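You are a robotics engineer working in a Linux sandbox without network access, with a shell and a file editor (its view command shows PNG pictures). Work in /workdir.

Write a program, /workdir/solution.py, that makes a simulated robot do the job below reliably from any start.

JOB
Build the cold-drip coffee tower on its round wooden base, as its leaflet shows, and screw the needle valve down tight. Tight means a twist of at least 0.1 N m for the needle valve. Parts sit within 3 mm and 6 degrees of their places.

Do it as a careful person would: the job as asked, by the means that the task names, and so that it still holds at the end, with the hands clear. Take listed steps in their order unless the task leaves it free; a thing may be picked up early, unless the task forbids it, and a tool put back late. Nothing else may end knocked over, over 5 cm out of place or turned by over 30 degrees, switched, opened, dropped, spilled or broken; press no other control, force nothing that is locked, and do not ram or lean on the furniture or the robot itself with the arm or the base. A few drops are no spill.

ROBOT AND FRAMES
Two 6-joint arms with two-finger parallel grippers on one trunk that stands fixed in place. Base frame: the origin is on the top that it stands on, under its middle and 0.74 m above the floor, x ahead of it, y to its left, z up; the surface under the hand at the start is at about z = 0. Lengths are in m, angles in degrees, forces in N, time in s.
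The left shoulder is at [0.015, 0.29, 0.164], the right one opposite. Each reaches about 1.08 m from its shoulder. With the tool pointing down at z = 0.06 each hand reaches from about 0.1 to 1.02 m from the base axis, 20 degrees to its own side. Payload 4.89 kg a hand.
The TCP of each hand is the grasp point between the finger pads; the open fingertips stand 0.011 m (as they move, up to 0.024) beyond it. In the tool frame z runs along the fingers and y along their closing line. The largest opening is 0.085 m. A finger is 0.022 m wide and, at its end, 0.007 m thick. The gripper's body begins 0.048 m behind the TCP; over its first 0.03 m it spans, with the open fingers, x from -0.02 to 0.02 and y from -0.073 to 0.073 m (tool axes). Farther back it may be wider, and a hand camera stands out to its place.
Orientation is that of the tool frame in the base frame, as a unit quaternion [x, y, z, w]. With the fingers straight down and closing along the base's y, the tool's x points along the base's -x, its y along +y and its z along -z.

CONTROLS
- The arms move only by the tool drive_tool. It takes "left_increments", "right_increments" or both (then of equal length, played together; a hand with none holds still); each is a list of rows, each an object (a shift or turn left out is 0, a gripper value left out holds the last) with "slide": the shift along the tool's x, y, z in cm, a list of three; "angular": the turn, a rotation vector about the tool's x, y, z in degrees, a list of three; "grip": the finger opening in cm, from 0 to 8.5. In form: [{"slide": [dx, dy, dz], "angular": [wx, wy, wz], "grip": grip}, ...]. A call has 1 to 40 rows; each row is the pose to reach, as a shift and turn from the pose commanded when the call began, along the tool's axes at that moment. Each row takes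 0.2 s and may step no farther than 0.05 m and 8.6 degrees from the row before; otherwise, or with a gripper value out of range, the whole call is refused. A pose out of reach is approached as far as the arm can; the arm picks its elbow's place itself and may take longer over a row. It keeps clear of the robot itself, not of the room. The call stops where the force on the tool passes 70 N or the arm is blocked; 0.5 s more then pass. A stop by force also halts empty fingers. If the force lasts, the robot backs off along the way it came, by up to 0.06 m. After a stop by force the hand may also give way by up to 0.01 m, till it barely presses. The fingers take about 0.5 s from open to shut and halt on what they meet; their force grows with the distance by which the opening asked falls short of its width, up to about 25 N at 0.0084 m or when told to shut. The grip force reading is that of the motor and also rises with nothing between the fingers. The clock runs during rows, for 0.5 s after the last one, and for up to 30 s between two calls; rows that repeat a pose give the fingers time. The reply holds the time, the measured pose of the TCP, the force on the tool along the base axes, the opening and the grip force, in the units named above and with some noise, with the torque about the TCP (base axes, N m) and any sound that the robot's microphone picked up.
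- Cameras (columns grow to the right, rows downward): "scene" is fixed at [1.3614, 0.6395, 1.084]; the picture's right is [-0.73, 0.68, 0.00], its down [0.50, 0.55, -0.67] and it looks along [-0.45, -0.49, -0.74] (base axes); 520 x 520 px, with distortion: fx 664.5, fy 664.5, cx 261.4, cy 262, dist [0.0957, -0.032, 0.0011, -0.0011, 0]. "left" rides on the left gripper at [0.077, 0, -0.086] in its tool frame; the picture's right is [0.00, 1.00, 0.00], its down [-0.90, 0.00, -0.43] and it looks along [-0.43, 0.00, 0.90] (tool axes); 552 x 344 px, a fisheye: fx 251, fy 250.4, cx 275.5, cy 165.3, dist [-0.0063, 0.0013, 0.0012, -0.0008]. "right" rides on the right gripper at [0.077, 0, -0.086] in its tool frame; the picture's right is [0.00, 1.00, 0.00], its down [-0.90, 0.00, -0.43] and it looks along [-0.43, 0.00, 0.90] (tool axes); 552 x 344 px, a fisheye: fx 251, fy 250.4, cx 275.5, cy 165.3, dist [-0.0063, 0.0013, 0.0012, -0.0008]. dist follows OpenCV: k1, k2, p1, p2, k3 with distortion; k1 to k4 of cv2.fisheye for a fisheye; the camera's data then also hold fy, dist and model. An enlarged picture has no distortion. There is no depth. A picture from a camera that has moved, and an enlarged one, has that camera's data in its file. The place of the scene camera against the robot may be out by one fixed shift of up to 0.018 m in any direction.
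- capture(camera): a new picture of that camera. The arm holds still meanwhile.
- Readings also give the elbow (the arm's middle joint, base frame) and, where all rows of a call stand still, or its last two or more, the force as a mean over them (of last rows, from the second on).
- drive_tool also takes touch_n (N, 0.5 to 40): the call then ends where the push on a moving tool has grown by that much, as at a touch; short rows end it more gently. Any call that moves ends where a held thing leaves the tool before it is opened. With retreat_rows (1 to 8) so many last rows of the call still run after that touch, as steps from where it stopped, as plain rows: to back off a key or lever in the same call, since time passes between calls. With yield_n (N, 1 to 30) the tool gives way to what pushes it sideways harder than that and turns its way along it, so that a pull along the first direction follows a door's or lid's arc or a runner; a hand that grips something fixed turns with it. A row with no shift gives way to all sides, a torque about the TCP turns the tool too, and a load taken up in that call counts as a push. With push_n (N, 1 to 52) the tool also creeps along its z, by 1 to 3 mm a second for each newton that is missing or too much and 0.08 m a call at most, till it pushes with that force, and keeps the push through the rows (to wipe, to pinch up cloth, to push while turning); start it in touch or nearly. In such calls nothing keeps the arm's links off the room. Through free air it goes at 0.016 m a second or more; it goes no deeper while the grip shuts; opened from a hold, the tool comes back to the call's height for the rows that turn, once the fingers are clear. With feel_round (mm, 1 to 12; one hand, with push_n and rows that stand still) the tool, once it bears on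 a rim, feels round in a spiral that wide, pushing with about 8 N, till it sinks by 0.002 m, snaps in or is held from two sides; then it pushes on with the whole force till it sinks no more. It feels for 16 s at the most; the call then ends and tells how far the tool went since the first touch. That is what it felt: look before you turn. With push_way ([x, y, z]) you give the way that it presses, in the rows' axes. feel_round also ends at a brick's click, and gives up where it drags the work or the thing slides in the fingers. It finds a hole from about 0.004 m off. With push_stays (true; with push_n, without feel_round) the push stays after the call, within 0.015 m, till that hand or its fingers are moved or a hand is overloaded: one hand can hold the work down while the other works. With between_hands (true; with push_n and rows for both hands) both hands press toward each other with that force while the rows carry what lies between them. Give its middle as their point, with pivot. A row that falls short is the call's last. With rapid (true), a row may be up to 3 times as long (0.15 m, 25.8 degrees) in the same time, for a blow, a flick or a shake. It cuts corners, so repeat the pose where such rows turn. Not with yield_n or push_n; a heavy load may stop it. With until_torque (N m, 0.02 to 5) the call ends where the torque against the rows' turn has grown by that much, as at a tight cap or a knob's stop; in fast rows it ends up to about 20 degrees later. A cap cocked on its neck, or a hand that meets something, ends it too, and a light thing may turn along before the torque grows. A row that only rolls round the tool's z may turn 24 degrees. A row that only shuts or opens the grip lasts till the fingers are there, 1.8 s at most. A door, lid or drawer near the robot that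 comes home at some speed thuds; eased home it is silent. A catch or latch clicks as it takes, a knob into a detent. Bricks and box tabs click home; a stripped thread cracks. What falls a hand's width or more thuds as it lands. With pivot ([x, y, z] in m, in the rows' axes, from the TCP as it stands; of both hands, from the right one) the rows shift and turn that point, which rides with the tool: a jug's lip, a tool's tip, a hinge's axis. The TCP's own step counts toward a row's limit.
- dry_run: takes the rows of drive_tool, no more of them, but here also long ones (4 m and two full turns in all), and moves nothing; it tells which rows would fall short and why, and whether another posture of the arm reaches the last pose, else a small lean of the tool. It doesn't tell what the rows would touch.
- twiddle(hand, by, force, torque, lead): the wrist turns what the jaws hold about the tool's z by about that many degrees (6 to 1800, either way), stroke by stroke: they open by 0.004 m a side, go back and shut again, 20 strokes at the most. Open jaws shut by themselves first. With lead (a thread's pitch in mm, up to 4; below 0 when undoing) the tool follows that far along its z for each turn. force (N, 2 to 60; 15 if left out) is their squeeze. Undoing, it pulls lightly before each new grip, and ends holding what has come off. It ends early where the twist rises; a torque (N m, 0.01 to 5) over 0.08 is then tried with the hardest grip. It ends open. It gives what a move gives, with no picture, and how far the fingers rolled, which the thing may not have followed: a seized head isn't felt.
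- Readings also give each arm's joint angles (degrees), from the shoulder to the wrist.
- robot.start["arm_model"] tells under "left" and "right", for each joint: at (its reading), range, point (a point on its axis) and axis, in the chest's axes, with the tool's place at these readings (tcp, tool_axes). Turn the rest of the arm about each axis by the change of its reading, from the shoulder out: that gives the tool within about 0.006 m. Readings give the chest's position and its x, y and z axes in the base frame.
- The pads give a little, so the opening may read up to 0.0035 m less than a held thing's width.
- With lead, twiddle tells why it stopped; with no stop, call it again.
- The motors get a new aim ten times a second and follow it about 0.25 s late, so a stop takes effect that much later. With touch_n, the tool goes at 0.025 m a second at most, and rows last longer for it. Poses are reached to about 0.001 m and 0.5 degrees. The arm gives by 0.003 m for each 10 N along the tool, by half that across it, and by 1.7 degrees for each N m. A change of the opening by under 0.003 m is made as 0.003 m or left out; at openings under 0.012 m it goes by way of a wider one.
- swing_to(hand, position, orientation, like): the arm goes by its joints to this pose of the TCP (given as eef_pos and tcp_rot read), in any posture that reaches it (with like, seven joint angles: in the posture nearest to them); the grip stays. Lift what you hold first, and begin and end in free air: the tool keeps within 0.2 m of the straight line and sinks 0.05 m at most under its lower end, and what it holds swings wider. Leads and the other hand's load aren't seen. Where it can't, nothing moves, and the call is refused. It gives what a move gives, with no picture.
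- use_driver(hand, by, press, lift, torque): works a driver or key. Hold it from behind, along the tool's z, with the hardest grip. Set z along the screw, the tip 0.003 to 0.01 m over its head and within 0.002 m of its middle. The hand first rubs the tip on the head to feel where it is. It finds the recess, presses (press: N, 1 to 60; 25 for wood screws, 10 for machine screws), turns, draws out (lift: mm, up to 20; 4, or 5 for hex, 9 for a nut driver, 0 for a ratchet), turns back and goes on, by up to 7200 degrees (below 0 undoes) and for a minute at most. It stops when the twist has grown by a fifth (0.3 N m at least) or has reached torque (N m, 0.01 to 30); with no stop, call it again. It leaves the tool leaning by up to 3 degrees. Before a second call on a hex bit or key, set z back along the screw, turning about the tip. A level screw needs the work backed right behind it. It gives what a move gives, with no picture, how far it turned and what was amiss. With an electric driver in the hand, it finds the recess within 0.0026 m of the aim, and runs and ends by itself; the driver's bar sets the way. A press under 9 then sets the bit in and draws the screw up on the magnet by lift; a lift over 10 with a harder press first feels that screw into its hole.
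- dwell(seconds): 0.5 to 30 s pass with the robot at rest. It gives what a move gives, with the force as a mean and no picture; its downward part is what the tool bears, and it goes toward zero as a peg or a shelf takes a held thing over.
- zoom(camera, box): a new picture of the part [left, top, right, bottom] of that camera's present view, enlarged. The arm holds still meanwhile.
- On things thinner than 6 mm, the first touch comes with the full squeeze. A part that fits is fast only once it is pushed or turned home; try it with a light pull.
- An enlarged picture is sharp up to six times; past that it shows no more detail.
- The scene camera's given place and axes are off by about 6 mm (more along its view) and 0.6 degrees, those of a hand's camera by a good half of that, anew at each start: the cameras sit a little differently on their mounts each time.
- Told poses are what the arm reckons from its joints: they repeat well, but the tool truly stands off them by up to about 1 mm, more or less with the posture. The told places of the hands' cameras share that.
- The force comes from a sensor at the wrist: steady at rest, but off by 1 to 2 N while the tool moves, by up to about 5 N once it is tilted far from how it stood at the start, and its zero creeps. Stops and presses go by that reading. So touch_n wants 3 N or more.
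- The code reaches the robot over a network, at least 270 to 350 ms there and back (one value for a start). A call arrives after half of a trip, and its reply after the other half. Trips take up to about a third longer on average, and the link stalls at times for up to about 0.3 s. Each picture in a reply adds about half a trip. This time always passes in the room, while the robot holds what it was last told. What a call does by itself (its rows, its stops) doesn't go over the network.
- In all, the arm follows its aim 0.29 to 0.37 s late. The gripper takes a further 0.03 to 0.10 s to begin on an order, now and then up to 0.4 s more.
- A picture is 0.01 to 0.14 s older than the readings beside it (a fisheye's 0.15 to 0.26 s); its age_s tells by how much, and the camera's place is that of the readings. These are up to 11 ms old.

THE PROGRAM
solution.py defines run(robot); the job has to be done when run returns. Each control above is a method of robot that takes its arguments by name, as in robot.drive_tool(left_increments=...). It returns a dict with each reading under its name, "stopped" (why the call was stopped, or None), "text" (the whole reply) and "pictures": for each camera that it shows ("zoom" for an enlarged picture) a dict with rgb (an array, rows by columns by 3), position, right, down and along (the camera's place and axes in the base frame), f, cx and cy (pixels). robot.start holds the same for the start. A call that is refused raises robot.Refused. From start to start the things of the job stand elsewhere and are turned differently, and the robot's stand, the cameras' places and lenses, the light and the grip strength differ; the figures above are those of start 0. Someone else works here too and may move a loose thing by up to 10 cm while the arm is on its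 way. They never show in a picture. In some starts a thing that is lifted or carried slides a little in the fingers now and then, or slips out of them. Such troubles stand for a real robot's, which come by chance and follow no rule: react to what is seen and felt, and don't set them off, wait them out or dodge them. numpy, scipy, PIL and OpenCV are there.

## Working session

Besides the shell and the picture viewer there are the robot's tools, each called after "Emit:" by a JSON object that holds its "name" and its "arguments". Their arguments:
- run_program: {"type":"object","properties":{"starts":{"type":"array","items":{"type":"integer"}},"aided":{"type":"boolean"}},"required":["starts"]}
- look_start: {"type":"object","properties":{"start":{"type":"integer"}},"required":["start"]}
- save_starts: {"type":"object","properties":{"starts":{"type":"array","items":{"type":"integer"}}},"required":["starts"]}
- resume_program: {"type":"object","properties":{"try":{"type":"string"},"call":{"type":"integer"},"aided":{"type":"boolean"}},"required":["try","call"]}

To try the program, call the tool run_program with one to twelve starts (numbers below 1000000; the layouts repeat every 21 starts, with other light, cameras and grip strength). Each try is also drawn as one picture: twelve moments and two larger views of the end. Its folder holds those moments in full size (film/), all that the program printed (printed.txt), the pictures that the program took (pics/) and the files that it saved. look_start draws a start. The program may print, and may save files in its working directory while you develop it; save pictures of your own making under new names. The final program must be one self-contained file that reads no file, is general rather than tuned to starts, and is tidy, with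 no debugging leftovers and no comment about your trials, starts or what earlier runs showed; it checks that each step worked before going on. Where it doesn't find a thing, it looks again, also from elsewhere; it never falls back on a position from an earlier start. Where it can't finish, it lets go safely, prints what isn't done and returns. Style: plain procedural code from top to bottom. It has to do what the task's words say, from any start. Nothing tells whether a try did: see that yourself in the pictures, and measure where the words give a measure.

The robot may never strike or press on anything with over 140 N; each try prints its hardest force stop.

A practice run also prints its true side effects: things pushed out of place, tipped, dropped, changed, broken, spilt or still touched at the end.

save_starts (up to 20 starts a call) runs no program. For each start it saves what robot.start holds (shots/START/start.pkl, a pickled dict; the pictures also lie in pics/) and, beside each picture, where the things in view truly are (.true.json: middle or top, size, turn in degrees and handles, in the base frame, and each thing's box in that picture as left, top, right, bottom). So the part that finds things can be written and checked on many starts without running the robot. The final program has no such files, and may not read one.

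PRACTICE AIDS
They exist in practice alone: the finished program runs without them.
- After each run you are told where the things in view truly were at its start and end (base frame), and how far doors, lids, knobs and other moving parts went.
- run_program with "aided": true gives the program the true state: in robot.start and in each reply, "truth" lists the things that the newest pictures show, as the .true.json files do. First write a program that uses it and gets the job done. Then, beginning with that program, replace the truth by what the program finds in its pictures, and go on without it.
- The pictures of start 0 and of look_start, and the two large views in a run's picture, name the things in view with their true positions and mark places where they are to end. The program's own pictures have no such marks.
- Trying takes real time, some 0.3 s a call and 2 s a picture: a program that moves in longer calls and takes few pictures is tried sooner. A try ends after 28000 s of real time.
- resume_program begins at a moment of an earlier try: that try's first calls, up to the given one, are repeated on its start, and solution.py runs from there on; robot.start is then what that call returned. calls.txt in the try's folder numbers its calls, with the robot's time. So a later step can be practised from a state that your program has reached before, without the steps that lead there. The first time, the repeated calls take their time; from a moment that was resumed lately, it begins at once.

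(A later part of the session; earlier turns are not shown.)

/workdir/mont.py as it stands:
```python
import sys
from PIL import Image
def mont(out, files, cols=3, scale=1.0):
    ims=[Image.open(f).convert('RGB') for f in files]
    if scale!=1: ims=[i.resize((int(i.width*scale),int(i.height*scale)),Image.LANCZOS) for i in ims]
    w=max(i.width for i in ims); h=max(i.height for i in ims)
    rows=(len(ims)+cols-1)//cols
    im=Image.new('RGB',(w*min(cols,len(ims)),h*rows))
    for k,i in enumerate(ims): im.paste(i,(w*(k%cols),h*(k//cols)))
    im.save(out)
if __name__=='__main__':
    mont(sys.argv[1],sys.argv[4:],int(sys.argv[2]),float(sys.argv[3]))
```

```bash
cd /workdir && cat src/f_sight.py src/g_look.py src/c_parts.py
```

```text
# ---------------------------------------------------------------- seeing

CAMERA_AXES = np.array([[0.0, 1.0, 0.0], [-0.902, 0.0, -0.4317], [-0.4317, 0.0, 0.902]]).T
SLOPE_UNITS = 64


def develop(shot, hand=None, pose=None, opening=None):
    """A picture with its camera and its colour gradients."""
    smooth = cv2.GaussianBlur(shot["rgb"].astype(np.float32), (0, 0), 1.0)
    picture = {"rgb": np.uint8(smooth + 0.5), "hand": hand, "tool": pose, "opening": opening, "f": shot["f"], "centre": np.array([shot["cx"], shot["cy"]]),
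               "told": (np.array(shot["position"]), np.array([shot["right"], shot["down"], shot["along"]]).T),
               "slopes": [np.int16(cv2.Sobel(smooth, -1, *way) * SLOPE_UNITS / 8) for way in ((1, 0), (0, 1))]}
    picture["eye"], picture["axes"] = picture["told"]
    return picture


def remount(picture, mount):
    """Correct a picture's camera by a shift and a turn in the camera's own axes."""
    eye, axes = picture["told"]
    picture["eye"], picture["axes"] = eye + axes @ mount[:3], axes @ Rotation.from_rotvec(mount[3:]).as_matrix()


def pixels(picture, points):
    seen = (points - picture["eye"]) @ picture["axes"]
    return picture["f"] * seen[..., :2] / np.maximum(seen[..., 2:], 0.01) + picture["centre"]


def in_frame(picture, uv, margin=3):
    (height, width), u, v = picture["rgb"].shape[:2], uv[..., 0], uv[..., 1]
    return (u > margin) & (v > margin) & (u < width - margin - 1) & (v < height - margin - 1)


def on_level(picture, uv, height):
    """Where the rays through these pixels meet a level plane."""
    rays = np.concatenate([(uv - picture["centre"]) / picture["f"], np.ones_like(uv[..., :1])], -1) @ picture["axes"].T
    return picture["eye"] + rays * (height - picture["eye"][2]) / np.minimum(rays[..., 2:], -0.1)


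def sample(image, uv):
    """An image's values at a table of pixel places."""
    return np.float32(cv2.remap(image, uv.astype(np.float32), None, cv2.INTER_LINEAR, borderMode=cv2.BORDER_REPLICATE))


def leaflet_outline(spacing):
    """Points and directions along the border of a leaflet's face."""
    corners = np.array([[0, -1, 1], [0, 1, 1], [1, 1, 0], [1, -1, 0]]) * [LEAFLET_LEAN, RADIUS["leaflet"], LEAFLET_HEIGHT]
    count = int(0.3 / spacing)
    sides = np.repeat(np.roll(corners, -1, 0) - corners, count, 0)
    points = np.repeat(corners, count, 0) + sides * np.tile(np.linspace(0.03, 0.97, count), 4)[:, None]
    return points, sides / np.linalg.norm(sides, axis=1)[:, None]


def outline(thing, eye, spacing):
    """Points and directions along a thing's edges as seen from the eye, all in the thing's own frame."""
    kind = thing["kind"]
    if kind == "leaflet":
        return leaflet_outline(spacing)
    profile, points, ways = np.array(PROFILES[kind]) * MM, [], []
    rises, off_axis, bearing = np.roll(profile, -1, 0) - profile, max(np.hypot(*eye[:2]), 1e-6), np.arctan2(eye[1], eye[0])

    def circle(r):
        return np.linspace(0, 2 * np.pi, int(np.clip(2 * np.pi * np.sqrt(r * 0.012) / spacing, 6, 200)), endpoint=False)

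    def add_arc(x, y, r, z, a):
        points.append(np.c_[x + r * np.cos(a), y + r * np.sin(a), z + 0 * a])
        ways.append(np.c_[-np.sin(a), np.cos(a), 0 * a])

    for x, y, _ in HOLES if thing.get("holes") else []:
        add_arc(x, y, HOLE_RADIUS, HEIGHT[kind] - 0.0007, circle(HOLE_RADIUS))
    for k, ((r, z), before, after) in enumerate(zip(profile, np.roll(rises, 1, 0), rises)):
        if r == 0:
            continue
        a = circle(r)
        facing = [rise[1] * (off_axis * np.cos(a - bearing) - r) > rise[0] * (eye[2] - z) for rise in (before, after)]
        if k in CREASES[kind]:
            add_arc(0, 0, r, z, a)
        elif before[0] * after[1] > before[1] * after[0]:
            add_arc(0, 0, r, z, a[facing[0] != facing[1]])
        cosine = (r + after[0] / after[1] * (eye[2] - z)) / off_axis if after[1] > 0.002 else 1
        if abs(cosine) < 1:
            count = int(np.hypot(*after) * off_axis / np.linalg.norm(eye) / spacing + 0.5)
            radii, heights = ((r, z) + after * (np.arange(count)[:, None] + 0.5) / max(count, 1)).T
            for a in bearing + np.arccos(cosine) * np.array([-1, 1]):
                points.append(np.c_[radii * np.cos(a), radii * np.sin(a), heights])
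                ways.append(np.tile([after[0] * np.cos(a), after[0] * np.sin(a), after[1]] / np.hypot(*after), (count, 1)))
    points, ways = np.vstack(points), np.vstack(ways)
    toward = (eye - points) / np.linalg.norm(eye - points, axis=1)[:, None]
    rays = points[:, None] + toward[:, None] * np.geomspace(0.0015, 0.11, 28)[:, None]
    shown = thing_gap({"kind": kind, "foot": np.zeros(3), "axes": np.eye(3)}, rays).min(1) > -0.0006
    return points[shown], ways[shown]


def hidden(picture, points, others):
    """Which points lie behind the camera's own hand or behind other things."""
    toward = picture["eye"] - points
    toward /= np.linalg.norm(toward, axis=1)[:, None]
    behind = np.zeros(len(points), bool)
    if picture["hand"]:
        balls = gripper_balls(picture["opening"])
        balls = balls[(balls[:, 2] > -0.085) & (balls[:, 3] > 0)]
        middles = (balls[:, :3] @ picture["tool"][1].T + picture["tool"][0])[None] - points[:, None]
        along = np.maximum(np.einsum("nki,ni->nk", middles, toward), 0)
        behind = (np.linalg.norm(middles - along[..., None] * toward[:, None], axis=-1) < balls[:, 3] + 0.001).any(1)
    for other in [*others, *picture.get("screens", ())]:
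        height, radius = (other["block"][2], np.hypot(*other["block"][:2]) / 2) if "block" in other else (HEIGHT[other["kind"]], RADIUS[other["kind"]])
        middle, size = other["foot"] + other["axes"][:, 2] * height / 2, np.hypot(radius, height / 2)
        along = ((middle - points) * toward).sum(1)
        near = (np.linalg.norm(middle - points - along[:, None] * toward, axis=1) < size) & (along > -size) & ~behind
        if near.any():
            steps = np.maximum(along[near, None] + np.linspace(-size, size, 48), 0.002)
            behind[near] = thing_gap(other, points[near, None] + steps[..., None] * toward[near, None]).min(1) < 0.0002
    return behind


def seen_edges(picture, thing, others=(), count=6.0):
    """The points of a part's edges that show in a picture (in the part's frame), their pixels and their normals."""
    spacing = count * np.linalg.norm(picture["eye"] - thing["foot"]) / picture["f"]
    own, ways = outline(thing, (picture["eye"] - thing["foot"]) @ thing["axes"], max(min(spacing, RADIUS[thing["kind"]] / 6), 0.0008))
    points = own @ thing["axes"].T + thing["foot"]
    uv = pixels(picture, points)
    along = pixels(picture, points + 0.0005 * ways @ thing["axes"].T) - uv
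    shown = in_frame(picture, uv) & ~hidden(picture, points, others)
    normals = along[:, ::-1] * [1, -1] / np.maximum(np.linalg.norm(along, axis=1), 1e-9)[:, None]
    return own[shown], uv[shown], normals[shown], shown.mean()


def edge_strengths(picture, uv, normals, reach):
    """How clearly an edge crosses each normal at each pixel along it, and by what fraction of a pixel it lies off."""
    places = uv[:, None] + normals[:, None] * np.arange(-reach - 1, reach + 2)[:, None]
    sideways = 1.5 * normals[:, None, ::-1] * [1, -1]
    du, dv = (sum(sample(slope, places + k * sideways) for k in (-1, 0, 1)) / (3 * SLOPE_UNITS) for slope in picture["slopes"])
    nu, nv = normals[:, 0, None, None], normals[:, 1, None, None]
    across, along = np.linalg.norm(du * nu + dv * nv, axis=-1), np.linalg.norm(du * nv - dv * nu, axis=-1)
    before, here, after = across[:, :-2], across[:, 1:-1], across[:, 2:]
    clear = np.maximum(here - 1.5 * along[:, 1:-1], 0) * (here > before) * (here >= after)
    return clear**2 / (clear**2 + 3.0**2) * (0.7 + 0.3 * clear / (clear + 15)), 0.5 * (after - before) / np.maximum(2 * here - before - after, 1e-6)


def middle_of(thing):
    return thing["foot"] + thing["axes"][:, 2] * HEIGHT[thing["kind"]] / 2


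def shifted(thing, change):
    """A part moved by a shift and by a turn about its middle."""
    half = np.array([0, 0, HEIGHT[thing["kind"]] / 2])
    axes = Rotation.from_rotvec(change[3:]).as_matrix() @ thing["axes"]
    return {**thing, "foot": thing["foot"] + thing["axes"] @ half + change[:3] - axes @ half, "axes": axes}


def fit(pictures, thing, freedom, others=()):
    """The pose in which a part's edges agree best with these pictures. The rows of freedom are its likely changes of pose.
    The result also tells the share of the edges that agree and the share that is in view."""
    random, state, width = np.random.default_rng(0), np.zeros(len(freedom)), 1.0
    scale = max(picture["f"] / np.linalg.norm(picture["eye"] - middle_of(thing)) for picture in pictures)
    near = max(1.2, scale * (0.0004 if len(pictures) == 1 else 0.0006))
    for search in (True, True, False, False):
        guess = shifted(thing, state @ freedom)
        views = [(picture, *seen_edges(picture, guess, others)) for picture in pictures]
        in_view, views = np.mean([view[4] for view in views]), [view[:4] for view in views if len(view[1]) >= 12]
        if not views:
            return {**thing, "agree": 0.0, "in_view": 0.0, "matches": None}
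        own, uv, normals = (np.vstack([view[k] for view in views]) for k in (1, 2, 3))
        moved = [shifted(thing, (state + 0.01 * unit) @ freedom) for unit in np.eye(len(freedom))]
        shifts = [np.vstack([pixels(picture, points @ m["axes"].T + m["foot"]) for picture, points, _, _ in views]) - uv for m in moved]
        slopes = (np.array(shifts) * normals).sum(2) / 0.01
        sway = np.sqrt((slopes**2).sum(0).mean())
        reach = int(np.clip(4 * sway * width, 5, 90)) if search else int(3.5 * near)
        strengths, fractions = np.concatenate([edge_strengths(view[0], *view[2:], reach) for view in views], 1)
        rows, steps = np.arange(len(uv)), np.arange(-reach, reach + 1)
        if search:
            change, spread = np.zeros(len(state)), np.eye(len(state)) * (1.3 * width)**2
            for blur in np.geomspace(max(0.2 * sway * width, near), near, 5):
                bell = -0.5 * (np.arange(-int(1.5 * blur), int(1.5 * blur) + 1)[None] / blur)**2
                table = np.pad(ndimage.grey_dilation(strengths, structure=bell, mode="constant").clip(0), ((0, 0), (1, 1)))
                tries = np.vstack([change, random.multivariate_normal(change, spread, 1500)])
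                columns = np.clip((tries @ slopes + reach + 1.5).astype(int), 0, 2 * reach + 2)
                merit = table[rows, columns].mean(1) - 0.004 * ((state + tries)**2).sum(1)
                best = tries[np.argsort(-merit)[:40]]
                change, spread = best[0], 1.5 * (best - best[0]).T @ (best - best[0]) / 40
            state, width = state + change, max(0.25, np.sqrt(np.trace(spread)))
        else:
            nearest = (strengths * np.exp(-0.5 * (steps / near / 1.25)**2)).argmax(1)
            offsets, trust = steps[nearest] + fractions[rows, nearest].clip(-0.5, 0.5), strengths[rows, nearest]
            change = np.zeros(len(state))
            for _ in range(4):
                weights = trust * np.exp(-0.5 * ((offsets - change @ slopes) / near)**2)
                change = np.linalg.solve(slopes * weights @ slopes.T + 6 * np.eye(len(state)), slopes * weights @ offsets - 6 * state)
            state = state + change
    matches = (own, uv + normals * offsets[:, None], normals, weights)
    return {**shifted(thing, state @ freedom), "agree": weights.mean(), "in_view": in_view, "matches": matches}


def loose(flat=0.0, up=0.0, tilt=0.0, spin=0.0):
    """Freedom to shift (mm) and to turn (degrees) in the base frame."""
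    amounts = np.array([flat * MM, flat * MM, up * MM, *np.radians([tilt, tilt, spin])])
    return np.diag(amounts)[amounts > 0]


def edge_maps(picture, blur):
    """For eight directions: how near each pixel lies to a clear edge with that normal, in hundredths."""
    du, dv = np.float32(picture["slopes"]) / SLOPE_UNITS
    a, b = (du * du - dv * dv).sum(-1), 2 * (du * dv).sum(-1)
    size, angle = np.hypot(a, b), np.arctan2(b, a) / 2
    grid, step = np.stack(np.meshgrid(*map(np.arange, size.shape[::-1])), -1), np.stack([np.cos(angle), np.sin(angle)], -1)
    clear = size / (size + 3.0**2) * (size >= sample(size, grid + step)) * (size >= sample(size, grid - step))
    maps = []
    for k in range(8):
        fitting = (clear * np.maximum(np.cos(2 * angle - k * np.pi / 4), 0)**2).astype(np.float32)
        spread = [share * cv2.dilate(fitting, cv2.getStructuringElement(cv2.MORPH_ELLIPSE, (2 * round(far * blur) + 1,) * 2))
                  for far, share in ((0.5, 1.0), (1.0, 0.65), (1.5, 0.3))]
        spread = np.max(spread, 0)
        maps.append(np.pad(spread - 0.7 * cv2.blur(spread, (int(12 * blur),) * 2), 1, constant_values=0.1))
    return np.int8(np.round(100 * np.array(maps)))


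def scan(picture, model, places, step):
    """How well a part's edges would agree with a picture at each of many places of its foot."""
    if "maps" not in picture:
        picture["maps"] = edge_maps(picture, step * picture["f"] / np.linalg.norm(picture["eye"] - places.mean(0)))
    scores, limits = np.zeros(len(places)), np.array(picture["maps"].shape[:0:-1]) - 1
    _, tiles = np.unique((places[:, :2] // max(0.07, RADIUS[model["kind"]])) @ [1, 100], return_inverse=True)
    for tile in range(tiles.max(initial=-1) + 1):
        members = np.flatnonzero(tiles == tile)
        middle = places[members].mean(0)
        points, ways = outline(model, (picture["eye"] - middle) @ model["axes"], RADIUS[model["kind"]]**0.5 / 40)
        keep = np.linspace(0, len(points) - 1, min(len(points), 48)).astype(int)
        points, ways = points[keep] @ model["axes"].T, ways[keep] @ model["axes"].T
        along = pixels(picture, middle + points + 0.0005 * ways) - pixels(picture, middle + points)
        bins = np.round(np.arctan2(along[:, 1], along[:, 0]) / np.pi * 8 + 4).astype(int) % 8
        feet, points = (np.float32(v @ picture["axes"]).T for v in (places[members] - picture["eye"], points))
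        scale = np.float32(picture["f"]) / (feet[2, :, None] + points[2])
        u, v = (((feet[k, :, None] + points[k]) * scale + float(picture["centre"][k] + 1.5)).clip(0, int(limits[k])).astype(np.int32) for k in (0, 1))
        scores[members] = picture["maps"][bins, v, u].mean(1) / 100
    return scores


def peaks(places, scores, apart, count):
    """The best places, no two of them close together."""
    found, scores = [], scores.copy()
    while len(found) < count and scores.max(initial=0) > 0.15:
        found.append(scores.argmax())
        scores[np.linalg.norm(places - places[found[-1]], axis=1) < apart] = 0
    return found


def look(job, hand, target, radius):
    """An enlarged picture from a hand's camera, round a point."""
    lens, (p, axes) = job["robot"].start["pictures"][hand], tcp(job, hand)
    seen = (target - p - axes @ CAMERA_IN_TOOL) @ axes @ CAMERA_AXES
    off_axis = np.hypot(*seen[:2]) + 1e-9
    middle = lens["f"] * np.arctan2(off_axis, seen[2]) * seen[:2] / off_axis + [lens["cx"], lens["cy"]]
    size = np.array(lens["rgb"].shape[1::-1])
    half = np.clip(lens["f"] * np.arctan(radius / np.linalg.norm(seen)), 40, [215, size[1] / 2])
    middle = np.clip(middle, half, size - half)
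    reply = ask(job, "zoom", camera=hand, box=[*(middle - half).tolist(), *(middle + half).tolist()])
    picture = develop(reply["pictures"]["zoom"], hand, tcp(job, hand), job["now"][hand + "_grip_width"])
    remount(picture, job["mount"][hand])
    return picture

# ---------------------------------------------------------------- the parts

# Each part is turned from a profile: (radius, height) in mm, from its foot up the outside and down the inside.
# The socket is the mouth of the needle's hole in the rack.
PROFILES = {
    "base": [(0, 0), (68.5, 0), (70, 1.5), (70, 18.5), (68.5, 20), (38.3, 20), (36.8, 18.5), (36.8, 17), (0, 17)],
    "ring": [(24.5, 0), (66.5, 0), (68, 1.5), (68, 18.5), (66.5, 20), (24.5, 20), (23.2, 18.5), (23.2, 1.5)],
    "post": [(0, 0), (4, 0), (5, 1), (5, 9.5), (6.5, 9.5), (7.5, 10.5), (7.5, 103.5), (6.5, 104.5), (5, 104.5), (5, 113), (4, 114), (0, 114)],
    "carafe": [(0, 0), (33, 0), (36, 3), (36, 23), (23, 55), (23, 72), (20, 72), (20, 55), (33, 23), (33, 3), (0, 3)],
    "funnel": [(3.7, 0), (17.2, 0), (19.2, 2), (19.2, 7), (27, 7), (27, 16), (26, 17), (7.5, 13), (3.7, 7)],
    "chamber": [(2, 0), (20.7, 0), (22.25, 1.5), (22.25, 28), (27.5, 28), (27.5, 66), (25, 66), (25, 34), (19.7, 28), (19.7, 2.5), (2, 2.5)],
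    "filter": [(0, 0), (17.5, 0), (18.5, 1), (18.5, 3.5), (17.8, 4.2), (2, 4.2), (2, 42), (6.5, 42), (6.5, 52.5), (5, 54), (0, 54)],
    "sieve": [(0, 0), (23, 0), (24.5, 1.5), (24.5, 5), (27.5, 5), (27.5, 8), (27, 8.5), (6, 8.5), (6, 20.5), (4.5, 22), (0, 22)],
    "finial": [(0, 0), (3.7, 0), (4.8, 1.2), (4.8, 9.5), (7.7, 9.5), (8.9, 10.7), (8.9, 21.3), (7.5, 25), (0, 27)],
    "vessel": [(3, 0), (20.7, 0), (22.25, 1.5), (22.25, 24.4), (29.5, 24.4), (29.5, 77), (27, 77), (27, 30), (19.7, 24), (19.7, 3), (7.5, 3), (7.5, 16), (6.5, 16), (3, 13)],
    "lid": [(3.8, 0), (24.8, 0), (26.3, 1.5), (26.3, 6), (29.3, 6), (29.3, 15.5), (27.8, 17), (5.3, 17), (3.8, 15.5)],
    "needle": [(0, 0), (1.6, 0), (3, 1.4), (3, 77), (10.8, 77), (10.8, 89), (9.8, 89.7), (0, 89.7)],
    "socket": [(0, 0), (3.7, 0), (3.7, 0.1), (0, 0.1)],
}
# The corners of each profile that show as edges even where they are not its outline.
CREASES = {"base": [4, 5, 7], "ring": [4, 5, 6], "post": [9, 10], "carafe": [5, 6], "funnel": [], "chamber": [5, 6], "filter": [7, 9],
           "sieve": [7, 8], "finial": [1, 4, 7], "vessel": [5, 6, 11, 13], "lid": [6, 7, 8], "needle": [6], "socket": [2]}
# The three post holes of the base and of a ring, in the part's frame.
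HOLES = 0.054 * np.array([[np.cos(a), np.sin(a), 0] for a in np.radians([0, 120, 240])])
HOLE_RADIUS = 0.0056
GLASS = ("carafe", "chamber", "vessel")


def distance_table(profile):
    """The signed distance to a profile for each half millimetre of radius and height, from 10 mm under its foot."""
    inside = np.zeros((540, 340), np.uint8)
    cv2.fillPoly(inside, [np.round((np.array(profile) + [0, 10]) * 64).astype(np.int32)], 1, shift=4)
    return np.float32(ndimage.distance_transform_edt(1 - inside) - ndimage.distance_transform_edt(inside))[::2, ::2] / 4 * MM


DISTANCES = {kind: distance_table(profile) for kind, profile in PROFILES.items()}
RADIUS = {kind: max(r for r, _ in profile) * MM for kind, profile in PROFILES.items()}
HEIGHT = {kind: max(z for _, z in profile) * MM for kind, profile in PROFILES.items()}

# Where on a part (radius, height) its colour shows, and the limits of that colour against the table's:
# the logarithms of brightness, of red over green and of green over blue.
WHITE = ((0.0, 1.0), (-0.14, 0.06), (-0.15, 0.1))
COLOURS = {
    "base": ((20, 17), ((-0.4, 0.8), (-0.14, 0.4), (0.05, 0.6))), "ring": ((40, 20), ((-1.0, 0.35), (0.04, 0.6), (0.0, 0.6))),
    "post": ((3, 95), ((-1.0, 0.6), (-0.1, 0.5), (0.15, 1.3))), "carafe": ((14, 40), ((-0.2, 0.5), (-0.1, 0.03), (-0.08, 0.06))),
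    "funnel": ((18, 14), WHITE), "chamber": ((14, 40), ((-0.8, 0.25), (0.05, 0.5), (0.14, 1.3))),
    "filter": ((11, 4), WHITE), "sieve": ((21, 8), ((-0.2, 0.9), *WHITE[1:])),
    "finial": ((4, 20), ((-0.8, 0.4), (-0.12, 0.4), (0.55, 3.0))), "vessel": ((17, 45), ((-0.7, 0.3), (-0.5, -0.04), (-0.5, -0.03))),
    "lid": ((17, 17), ((0.0, 0.8), (-0.14, 0.3), (-0.04, 0.45))), "needle": ((6, 90), ((-0.8, 0.4), (-0.12, 0.4), (0.4, 3.0))),
}
COUNTS = {"base": 1, "ring": 2, "carafe": 1, "funnel": 1, "chamber": 1, "filter": 1, "sieve": 1, "vessel": 1, "lid": 1, "finial": 3}
# The rack's size, the places of the posts and of the needle in it, and how high their feet stand there.
RACK = np.array([0.092, 0.214, 0.0225])
RACK_PLACES = [("post", -0.023, 0.042 * k, 0.013) for k in range(-2, 3)] + [("post", 0.023, 0.042, 0.013), ("needle", 0.023, 0.084, 0.0058)]
LEAFLET_HEIGHT, LEAFLET_LEAN, LEAFLET_FOOT = 0.259, 0.149, 0.195
RADIUS["leaflet"], HEIGHT["leaflet"] = 0.21, LEAFLET_HEIGHT
# The least share of a part's edges that must agree with a picture.
LEAST = {"base": 0.4, "ring": 0.38, "post": 0.35, "carafe": 0.42, "funnel": 0.5, "chamber": 0.36, "filter": 0.42, "sieve": 0.4,
         "finial": 0.42, "vessel": 0.36, "lid": 0.4, "needle": 0.38, "socket": 0.42}
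# Parts that may lie on their side: the height of the foot's middle then, and how the axis rises (degrees).
LYING = {"finial": (0.009, 0), "post": (0.0075, 0), "needle": (0.003, 6), "filter": (0.0178, -13.5),
         "vessel": (0.0295, 0), "chamber": (0.0275, 0), "carafe": (0.036, 0)}
# Where a part is pinched: its width there, the lowest height on its axis that the pads cover, the lowest height
# that a pad's corner may reach, and how much higher it can still be held (all in mm).
GRIPS = {"carafe": (46, 56.5, 0, 6), "funnel": (54, 6.5, 2, 3.5), "post": (15, 80, 0, 10), "ring": (47.5, 3, 2.5, 4), "chamber": (55, 45, 0, 10),
         "filter": (13, 42, 0, 3), "sieve": (12, 10, 10, 2.5), "finial": (18, 12, 11.7, 2.5), "vessel": (59, 55, 0, 11),
         "lid": (58.6, 7.2, 2, 2), "needle": (22, 78, 78, 2), "base": (33, 3, 2.5, 4)}
# The order of the leaflet: what comes next, the height of its foot over the base's foot, and how deep it goes in (mm).
STEPS = [("carafe", 17, 3), ("funnel", 82, 7), *[("post", 10.5, 9.5)] * 3, ("ring", 115, 9.5), ("chamber", 107, 28), ("filter", 111, 62),
         ("sieve", 168, 5), *[("post", 125.5, 9.5)] * 3, ("ring", 230, 9.5), *[("finial", 240.5, 9.5)] * 3, ("vessel", 225.6, 24.4),
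         ("lid", 296.6, 6), ("needle", 238.4, 75.5)]
# Parts that may be let go some way (mm) over their seats, since they slide home by themselves.
SHORTS = {"filter": (0, 7, 14, 21), "finial": (0, 4), "post": (0, 4)}
```

```bash
cd /workdir && sed -n 240,266p src/l_stage.py; cat stub_inj.py; cat devrun.py | head -120; for r in runs/04[3-7]*; do grep -H "done sieve" $r/log.txt 2>/dev/null | cut -c1-200; done
```

```text
    slide(job, hand, p + rise, axes, rest=1)
    if not slide(job, hand, p, step=0.004, touch_n=4)["stopped"] or tcp(job, hand)[0][2] < p[2] + 0.002:
        gaps = [thing_gap(thing, shaft_of(needle["foot"], needle["axes"]) + k * MM * way).min() for k in range(20)]
        slack = max(np.argmax(np.array(gaps) < 0.003), 1) * MM
        slide(job, hand, job["aim"][hand][0] + (length + slack) * way - sink_for(thing) * needle["axes"][:, 2], step=0.003, touch_n=6)
        thing["foot"] = thing["foot"] + max((tcp(job, hand)[0] - p) @ way - slack, 0) * way
        slide(job, hand, job["aim"][hand][0] - 0.5 * slack * way)
    slide(job, hand, job["aim"][hand][0] * [1, 1, 0] + (p + rise) * UP, step=0.006)
    sight(job, hand, thing)
    return True


def drag(job, thing, next_pulls):
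    """Slide a part over the table with the needle's tip for as long as there are pulls to make; tells whether it has moved."""
    track, pulls = [thing["foot"].copy()], next_pulls()
    if not pulls:
        return False
    rack_needle(job)
    hand = take_needle(job, thing, pulls)
    if hand is None:
        return False
    while pulls and len(track) < 16 and pull(job, hand, thing, pulls):
        track.append(thing["foot"].copy())
        pulls = next_pulls() if len(track) < 4 or np.linalg.norm(track[-1] - track[-4]) > 0.004 else []
    set_down(job, hand, job["held"][hand]["home"])
    return np.linalg.norm(track[-1] - track[0]) > 0.004

import sys; sys.path.insert(0,'/workdir')
from devrun import *
def go(robot):
    job=begin(robot); seed=int(abs(robot.start['left_eef_pos'][0]*1e4+robot.start['pictures']['scene']['position'][0]*1e5)); R=np.random.default_rng(seed)
    kinds=list(R.choice(['vessel','chamber','filter','lid','sieve','funnel','carafe','ring'],3,replace=False,p=[.22,.14,.2,.14,.12,.08,.05,.05]))
    chances={**{k:0.6 for k in kinds},'finial':0.3,'needle':0.45}; print(chances); inject(job,chances,4,seed)
    low=survey(job); keep(low,'low.pkl'); note('plan','surveyed')
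    persist(job,learn_mounts,low); del low; note('plan','learnt'); stage(job); note('plan','staged'); build(job); print('DONE',LOG['calls'],job['now']['time'],time.process_time())
def run(robot):
    LOG["cap"]=1000; quiet(); guarded(go,robot); tail(1)
"""dev wrappers: logging, overlays, checkpoints"""
from devvis import *
import devjob, traceback, os
G=devjob.__dict__; LOG=dict(n=0,calls=0,verbose=True)
def tilt_of(ax): return np.degrees(np.array([ax[0,2],ax[1,2]]))
def fmt(v,k=1): return '['+' '.join(f'{x:.{k}f}' for x in np.ravel(v))+']'
def note(tag,*w):
    slim=lambda x:{k:v for k,v in x.items() if k in('kind','foot','axes','holes','block','agree','in_view')}
    if tag in('examine','suspects'):
        pictures,opts,t,known=w; LOG['n']+=1
        opts=[o[1] for o in opts] if tag=='suspects' else opts; opts=sorted(opts,key=lambda o:-o['agree'])
        print(f"  {LOG['n']:03d} {tag} {t['kind']} @{LOG['calls']} "+' '.join(f"{o['agree']:.2f}/{o['in_view']:.1f}{fmt(middle_of(o)*1000,0)}z{o['axes'][2,2]:.1f}" for o in opts[:3]))
        if pictures:
            mont([overlay(p,opts[:1] if tag=='examine' else opts[:3],known) for p in pictures[-2:]],2,f"ov{LOG['n']:03d}.jpg")
            pickle.dump(dict(tag=tag,pictures=[{k:v for k,v in p.items() if k not in('slopes','maps','table')} for p in pictures],thing=slim(t),options=[slim(o) for o in opts],others=[slim(o) for o in known]),open(f"fit{LOG['n']:03d}.pkl",'wb'))
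        return
    if len(w)==2 and isinstance(w[1],dict) and 'picture' in w[1]:
        t,s=w; LOG['n']+=1; job=LOG['job']
        d=Rotation.from_matrix(s['axes']@t['axes'].T).as_rotvec(degrees=True)
        print(f"  {LOG['n']:03d} {tag} {t['kind']} agree {s['agree']:.2f} view {s['in_view']:.2f} d={fmt((s['foot']-t['foot'])*1000)} rot={fmt(d)} at {fmt(s['foot']*1000)}")
        im=overlay(s['picture'],[s],[o for o in others_than(job,t)],label=False); cv2.putText(im,f"{LOG['n']} {tag} {t['kind']} {s['agree']:.2f}",(4,20),0,0.7,(255,0,0),2)
        cv2.imwrite(f"ov{LOG['n']:03d}.jpg",im[:,:,::-1])
        p={k:v for k,v in s['picture'].items() if k not in('slopes','maps')}; pass
        slim=lambda x:{k:v for k,v in x.items() if k in('kind','foot','axes','holes','block')}
        pickle.dump(dict(tag=tag,picture=p,prior=slim(t),fit=slim(s),others=[slim(o) for o in others_than(job,t)]),open(f"fit{LOG['n']:03d}.pkl",'wb'))
    else:
        out=[]
        for x in w:
            if isinstance(x,dict): out.append(' '.join(f'{k}={v:.3g}' if isinstance(v,(float,np.floating)) else f'{k}={v}' for k,v in x.items() if not isinstance(v,(tuple,list,dict,np.ndarray))))
            elif isinstance(x,np.ndarray): out.append(fmt(x))
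            elif isinstance(x,float): out.append(f'{x:.4g}')
            else: out.append(str(x))
        print(('' if tag=='plan' else '  ')+tag,*out)
        if tag=='plan': save(LOG['job'])
def save(job):
    pickle.dump({k:v for k,v in job.items() if k!='robot'},open(f"job{LOG['calls']:04d}.pkl",'wb')); print('   @call',LOG['calls'],'t',job['now'].get('time'))
def watch(job,r):
    T=r.get('truth')
    if not T: return
    old=LOG.setdefault('truth',{}); now={}
    for t in T: now.setdefault(t['name'],[]).append(np.array(t['centre']))
    held=[t['kind'] for t in job['held'].values() if t is not None]
    for name,L in now.items():
        for c in L:
            if name in old and min(np.linalg.norm(c-o) for o in old[name])>0.004 and NAMES[name] not in held:
                print(f"  TRUTH @{LOG['calls']} {NAMES[name]} now at {fmt(c*1000,0)}"); old[name].append(c)
        if name not in old: old[name]=L
_ask=G['ask']
def ask(job,control,**a):
    r=_ask(job,control,**a); LOG['calls']+=1; LOG['job']=job
    watch(job,r)
    if LOG['calls']>LOG.get('cap',1100): raise RuntimeError('call cap')
    ex=[l for l in r['text'].split('\n') if l and not l.startswith(('left_','right_','chest','time','left joints','right joints','hardest press','stops so far'))] if control!='zoom' else []
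    h='left' if 'left_increments' in a else 'right' if 'right_increments' in a else a.get('hand') or LOG.get('h') or next((k for k in SIDE if job['now'][k+'_grip_width']<0.05),'right'); LOG['h']=h
    opts={k:v for k,v in a.items() if not k.endswith('increments')}
    rows=a.get(f'{h}_increments',[])
    if control not in('zoom','capture') and (ex or opts or (len(rows)==1 and 'grip' in rows[0])):
        print(f"      {LOG['calls']} {control[:5]} {h[0]} {' '.join(opts)} z={r[h+'_eef_pos'][2]*1000:.1f} F={fmt(r[h+'_contact_force'])} M={fmt(r[h+'_moment'],2)} w={r[h+'_grip_width']*1000:.1f} g={r[h+'_gripper_force']:.0f}",' | '.join(ex).replace('; the commanded pose now lies on the row\'s line, as far along as the tool got','').replace('the force on the tool changed by as much as was asked','touch')[:300])
    return r
G['note']=note; G['ask']=ask
def guarded(f,*a):
    try: f(*a)
    except Exception as e:
        traceback.print_exc(limit=-2,file=sys.stdout)
def quiet():
    """print goes to log.txt; only the tail is shown"""
    sys.stdout=open('log.txt','w',buffering=1)
def tail(n=3):
    sys.stdout.close(); sys.stdout=sys.__stdout__; print(''.join(l[:150].rstrip()+'\n' for l in open('log.txt').readlines()[-n:]))
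def begin(robot):
    job=new_job(robot); LOG['job']=job; pickle.dump(robot.start.get('truth'),open('truth.pkl','wb')); watch(job,robot.start); return job
def keep(pictures,name):
    pickle.dump([{k:v for k,v in p.items() if k not in('slopes','maps','table')} for p in pictures],open(name,'wb'))
def resume(robot,path):
    job=pickle.load(open(path,'rb')); job['robot']=robot; LOG['calls']=int(path[-8:-4]); LOG['job']=job
    robot.start.setdefault('pictures',{})
    for h,c in pickle.load(open('/workdir/shots/0/start.pkl','rb'))['pictures'].items(): robot.start['pictures'].setdefault(h,c)
    return job

def inject(job,chances,most,seed):
    """dev only: open the grip in mid-carry now and then"""
    R=np.random.default_rng(seed); _play=G['play']; _take=G['take']; st=dict(left=most,due=None)
    def take(job,thing,plan):
        _take(job,thing,plan); st['due']=R.uniform()**1.3 if st['left'] and R.uniform()<chances.get(thing['kind'],0) else None
    def play(job,hand,poses,grip=None,**o):
        t=job['held'][hand]
        if st['due'] is not None and t is not None and len(poses)>6 and not o and sys._getframe(1).f_code.co_name=='travel':
            k=max(int(st['due']*(len(poses)-2)),1); st['due']=None; st['left']-=1
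            if k>2: _play(job,hand,poses[:k-2])
            job['held'][hand]=None; _play(job,hand,poses[max(k-2,0):k+1],grip=job['now'][hand+'_grip_width']+0.012)
            p,axes=tcp(job,hand); t['foot'],t['axes']=p+axes@t['in_hand'][0],axes@t['in_hand'][1]; t['lost']=True; job['aim'][hand]=(p,axes)
            print('INJECTED',t['kind'],fmt(t['foot']*1000,0),'@',LOG['calls'])
            raise Trouble(f"the {t['kind']} has slipped out of the fingers")
        return _play(job,hand,poses,grip,**o)
    G['take']=take; G['play']=play
runs/044_start22/log.txt:  075 done sieve agree 0.68 view 0.83 d=[0.2 -1.0 -2.2] rot=[-2.0 2.1 0.0] at [863.3 202.8 165.8]
runs/044_start36/log.txt:  093 done sieve agree 0.70 view 0.84 d=[0.5 0.4 -0.9] rot=[4.2 0.3 -0.0] at [793.3 226.8 167.1]
runs/044_start39/log.txt:  103 done sieve agree 0.64 view 0.79 d=[0.3 0.2 -2.4] rot=[-1.7 2.2 -0.0] at [870.0 140.7 165.6]
runs/044_start40/log.txt:  106 done sieve agree 0.61 view 0.79 d=[-0.5 -0.2 -0.5] rot=[2.1 1.3 -0.0] at [866.2 125.4 167.5]
runs/045_start23/log.txt:  067 done sieve agree 0.62 view 0.75 d=[-0.1 1.1 -1.2] rot=[1.1 -2.3 0.0] at [826.5 -33.0 166.8]
runs/045_start24/log.txt:  072 done sieve agree 0.58 view 0.87 d=[-0.0 -0.2 -2.3] rot=[-0.3 -1.7 0.0] at [820.3 -10.7 165.7]
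runs/045_start30/log.txt:  084 done sieve agree 0.72 view 0.83 d=[0.4 0.2 -3.4] rot=[0.1 -3.3 -0.0] at [759.8 186.5 164.6]
runs/046_start22/log.txt:  088 done sieve agree 0.64 view 0.85 d=[-0.2 -0.4 -1.6] rot=[2.9 -0.1 0.0] at [864.0 202.3 166.4]
runs/046_start26/log.txt:  069 done sieve agree 0.67 view 0.76 d=[-2.1 -1.5 -2.2] rot=[1.1 2.3 0.0] at [825.5 -12.4 165.8]
runs/046_start30/log.txt:  069 done sieve agree 0.72 view 0.83 d=[0.3 0.3 -3.2] rot=[0.1 -3.3 0.0] at [760.0 186.4 164.8]
runs/046_start32/log.txt:  075 done sieve agree 0.62 view 0.76 d=[0.3 -0.7 -2.5] rot=[0.4 2.8 -0.0] at [950.6 12.5 165.5]
runs/046_start39/log.txt:  090 done sieve agree 0.66 view 0.78 d=[-0.1 -0.1 -2.1] rot=[-1.5 2.3 -0.0] at [869.7 140.7 165.9]
runs/046_start40/log.txt:  098 done sieve agree 0.63 view 0.77 d=[-1.0 0.0 -1.0] rot=[-0.5 2.5 0.0] at [866.0 125.5 167.0]
runs/047_start48/log.txt:  109 done sieve agree 0.42 view 0.89 d=[0.5 1.1 -2.1] rot=[0.4 -2.2 0.0] at [800.0 -33.7 165.9]
runs/047_start50/log.txt:  093 done sieve agree 0.48 view 0.74 d=[-3.0 2.2 -1.1] rot=[-0.3 -1.6 -0.0] at [903.2 136.2 166.7]
runs/047_start52/log.txt:  088 done sieve agree 0.63 view 0.75 d=[0.7 -0.5 1.4] rot=[1.8 1.4 0.0] at [872.2 153.8 169.4]
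runs/047_start57/log.txt:  139 done sieve agree 0.67 view 0.81 d=[0.1 0.8 -2.6] rot=[4.0 -1.0 0.0] at [791.9 228.5 165.4]
runs/047_start58/log.txt:  167 done sieve agree 0.63 view 0.89 d=[-0.1 0.9 1.0] rot=[-1.1 3.5 0.0] at [870.3 144.4 169.0]
```

```bash
cd /workdir && cat tmp/v2.py; cat devvis.py | head -80; ls runs/047_start50 | head -20; ls runs/047_start50 | wc -l; df -h /workdir | tail -1
```

```text
import sys; sys.path.insert(0,'/workdir')
from devvis import *
import devjob; G=devjob.__dict__
np.set_printoptions(precision=1,suppress=True,linewidth=200)
for f in '21/fit015 23/fit099 24/fit107 24/fit035 26/fit009 26/fit051 30/fit026 30/fit120 30/fit108 35/fit077'.split():
    D=pickle.load(open('/workdir/runs/045_start'+f+'.pkl','rb'))
    P=[thaw(p) for p in D['pictures']]; o=D['options'][0]; it=iter(P)
    G['view_from_above']=lambda *a:[next(it)]
    job={'things':[t for t in D['others'] if 'kind' in t],'blocks':[t for t in D['others'] if 'block' in t],'held':{'left':None,'right':None}}
    r=examine(job,D['thing'],middle_of(o)*[1,1,0]+0.01*UP,D['others'])
    print(f,o['kind'],middle_of(o)*1000,'->',None if r is None else (middle_of(r)*1000,r['axes'][:,2],round(r['agree'],2)))
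from devjob import *
def mont(ims,cols,out='/workdir/tmp/m.png',s=1.0):
    ims=[cv2.resize(i,None,fx=s,fy=s,interpolation=cv2.INTER_AREA) if s!=1 else i for i in ims]
    H=max(i.shape[0] for i in ims); W=max(i.shape[1] for i in ims); cols=min(cols,len(ims))
    rows=-(-len(ims)//cols); M=np.zeros((rows*H,cols*W,3),np.uint8)
    for k,i in enumerate(ims): M[k//cols*H:k//cols*H+i.shape[0],k%cols*W:k%cols*W+i.shape[1]]=i
    cv2.imwrite(out,M[:,:,::-1])
def dataset(n,run='009',tags=('survey','calib')):
    P=pickle.load(open(f'/workdir/runs/{run}_start{n}/pics.pkl','rb')); out=[]
    for c in P:
        if c['tag'] not in tags: continue
        h=c['camera']; hand=h if h in SIDE else None
        p=develop(c,hand,tcp(c,h) if hand else None,c['now'][h+'_grip_width'] if hand else None); p['tag']=c['tag']; p['raw']=c['rgb']; out.append(p)
    return out,truth_things(pickle.load(open(f'/workdir/runs/{run}_start{n}/truth.pkl','rb')))
def overlay(p,things,others=(),k=1,crop=None,label=True):
    im=np.ascontiguousarray(p.get('raw',p['rgb']).astype(np.uint8)); im=cv2.resize(im,None,fx=k,fy=k,interpolation=cv2.INTER_CUBIC) if k!=1 else im.copy()
    for t in things:
        own,uv,n,_=seen_edges(p,t,[o for o in others if np.linalg.norm(o['foot']-t['foot'])>0.008])
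        if not len(uv): continue
        s,_=edge_strengths(p,uv,n,1)
        for (u,v),g in zip((uv+0.5)*k-0.5,s.max(1)): cv2.circle(im,(int(u*16),int(v*16)),14,(0,255,0) if g>0.4 else (255,0,255),-1,cv2.LINE_AA,4)
        if label: cv2.putText(im,f"{t['kind'][:4]} {t.get('agree',0):.2f}",tuple(((uv.min(0))*k).astype(int)+[0,0]),0,0.5,(255,0,0),1,cv2.LINE_AA)
    if crop is not None:
        u,v=(pixels(p,crop[0])*k).astype(int); r=int(crop[1]); im=np.pad(im,((r,r),(r,r),(0,0)))[max(v,0):max(v,0)+2*r,max(u,0):max(u,0)+2*r]
    return im
def thaw(p):
    p['slopes']=[np.int16(cv2.Sobel(np.float32(p['rgb']),-1,*w)*8) for w in((1,0),(0,1))]; p['rgb']=np.uint8(p['rgb']); return p
def data2(n,run='010'):
    P=[thaw(p) for p in pickle.load(open(f'/workdir/runs/{run}_start{n}/pics.pkl','rb'))]; TR=pickle.load(open(f'/workdir/runs/{run}_start{n}/truth.pkl','rb'))
    return P,truth_things(TR)
calls.txt
film
film.png
fit001.pkl
fit002.pkl
fit003.pkl
fit004.pkl
fit005.pkl
fit006.pkl
fit007.pkl
fit008.pkl
fit009.pkl
fit010.pkl
fit011.pkl
fit012.pkl
fit013.pkl
fit014.pkl
fit015.pkl
fit016.pkl
fit017.pkl
337
/dev/vda        252G   19G   63G  23% /
```

```bash
cd /workdir && python3 mont.py tmp/m.png 3 0.7 runs/047_start50/ov093.jpg runs/047_start48/ov109.jpg runs/047_start52/ov088.jpg runs/047_start50/ov092.jpg runs/047_start50/ov091.jpg runs/047_start50/film/11*; grep -n -B12 -A3 "093 done sieve" runs/047_start50/log.txt | cut -c1-220
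```

```text
283-      384 drive r touch_n z=209.0 F=[-0.1 -0.4 3.0] M=[-0.03 0.14 0.05] w=12.8 g=39 stopped in row 8 (right hand): touch
284-      385 drive r touch_n z=209.0 F=[0.2 -0.2 3.2] M=[-0.07 0.18 0.05] w=12.8 g=40 stopped in row 4 (right hand): touch
285-      386 drive r touch_n z=208.9 F=[0.5 -0.2 2.8] M=[-0.04 0.16 0.05] w=12.8 g=40 stopped in row 4 (right hand): touch
286-  short [1.3 0.1 3.6] 0
287-  091 hold sieve agree 0.75 view 0.73 d=[-0.4 -0.2 0.5] rot=[-0.9 0.8 -0.1] at [906.2 134.2 187.3]
288-  092 seat chamber agree 0.00 view 0.00 d=[0.0 0.0 0.0] rot=[0.0 0.0 0.0] at [906.2 134.0 106.9]
289-      393 drive r touch_n z=207.9 F=[0.8 -0.1 2.6] M=[-0.02 0.25 0.11] w=12.8 g=40 stopped in row 7 (right hand): touch
290-      394 drive r touch_n z=207.4 F=[0.3 0.2 1.9] M=[-0.06 0.20 0.05] w=12.8 g=40 stopped in row 4 (right hand): touch
291-  TRUTH @395 filter now at [908 133 138]
292-      395 drive r touch_n z=202.9 F=[-0.1 0.3 4.8] M=[-0.13 0.20 0.05] w=12.8 g=40 
293-  short [0.5 1.0 -1.7] 0
294-      396 drive r  z=201.9 F=[0.1 0.2 2.1] M=[-0.10 0.17 0.03] w=19.7 g=0 
295:  093 done sieve agree 0.48 view 0.74 d=[-3.0 2.2 -1.1] rot=[-0.3 -1.6 -0.0] at [903.2 136.2 166.7]
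296-plan take post merit=0.912 hand=left number=11 turn=10 width=0.015 opening=0.029 lean=-25 style=0
297-   @call 398 t 885.6
298-  094 look post agree 0.53 view 1.00 d=[1.7 -0.7 -0.4] rot=[0.0 0.0 0.0] at [682.8 42.0 12.6]
```

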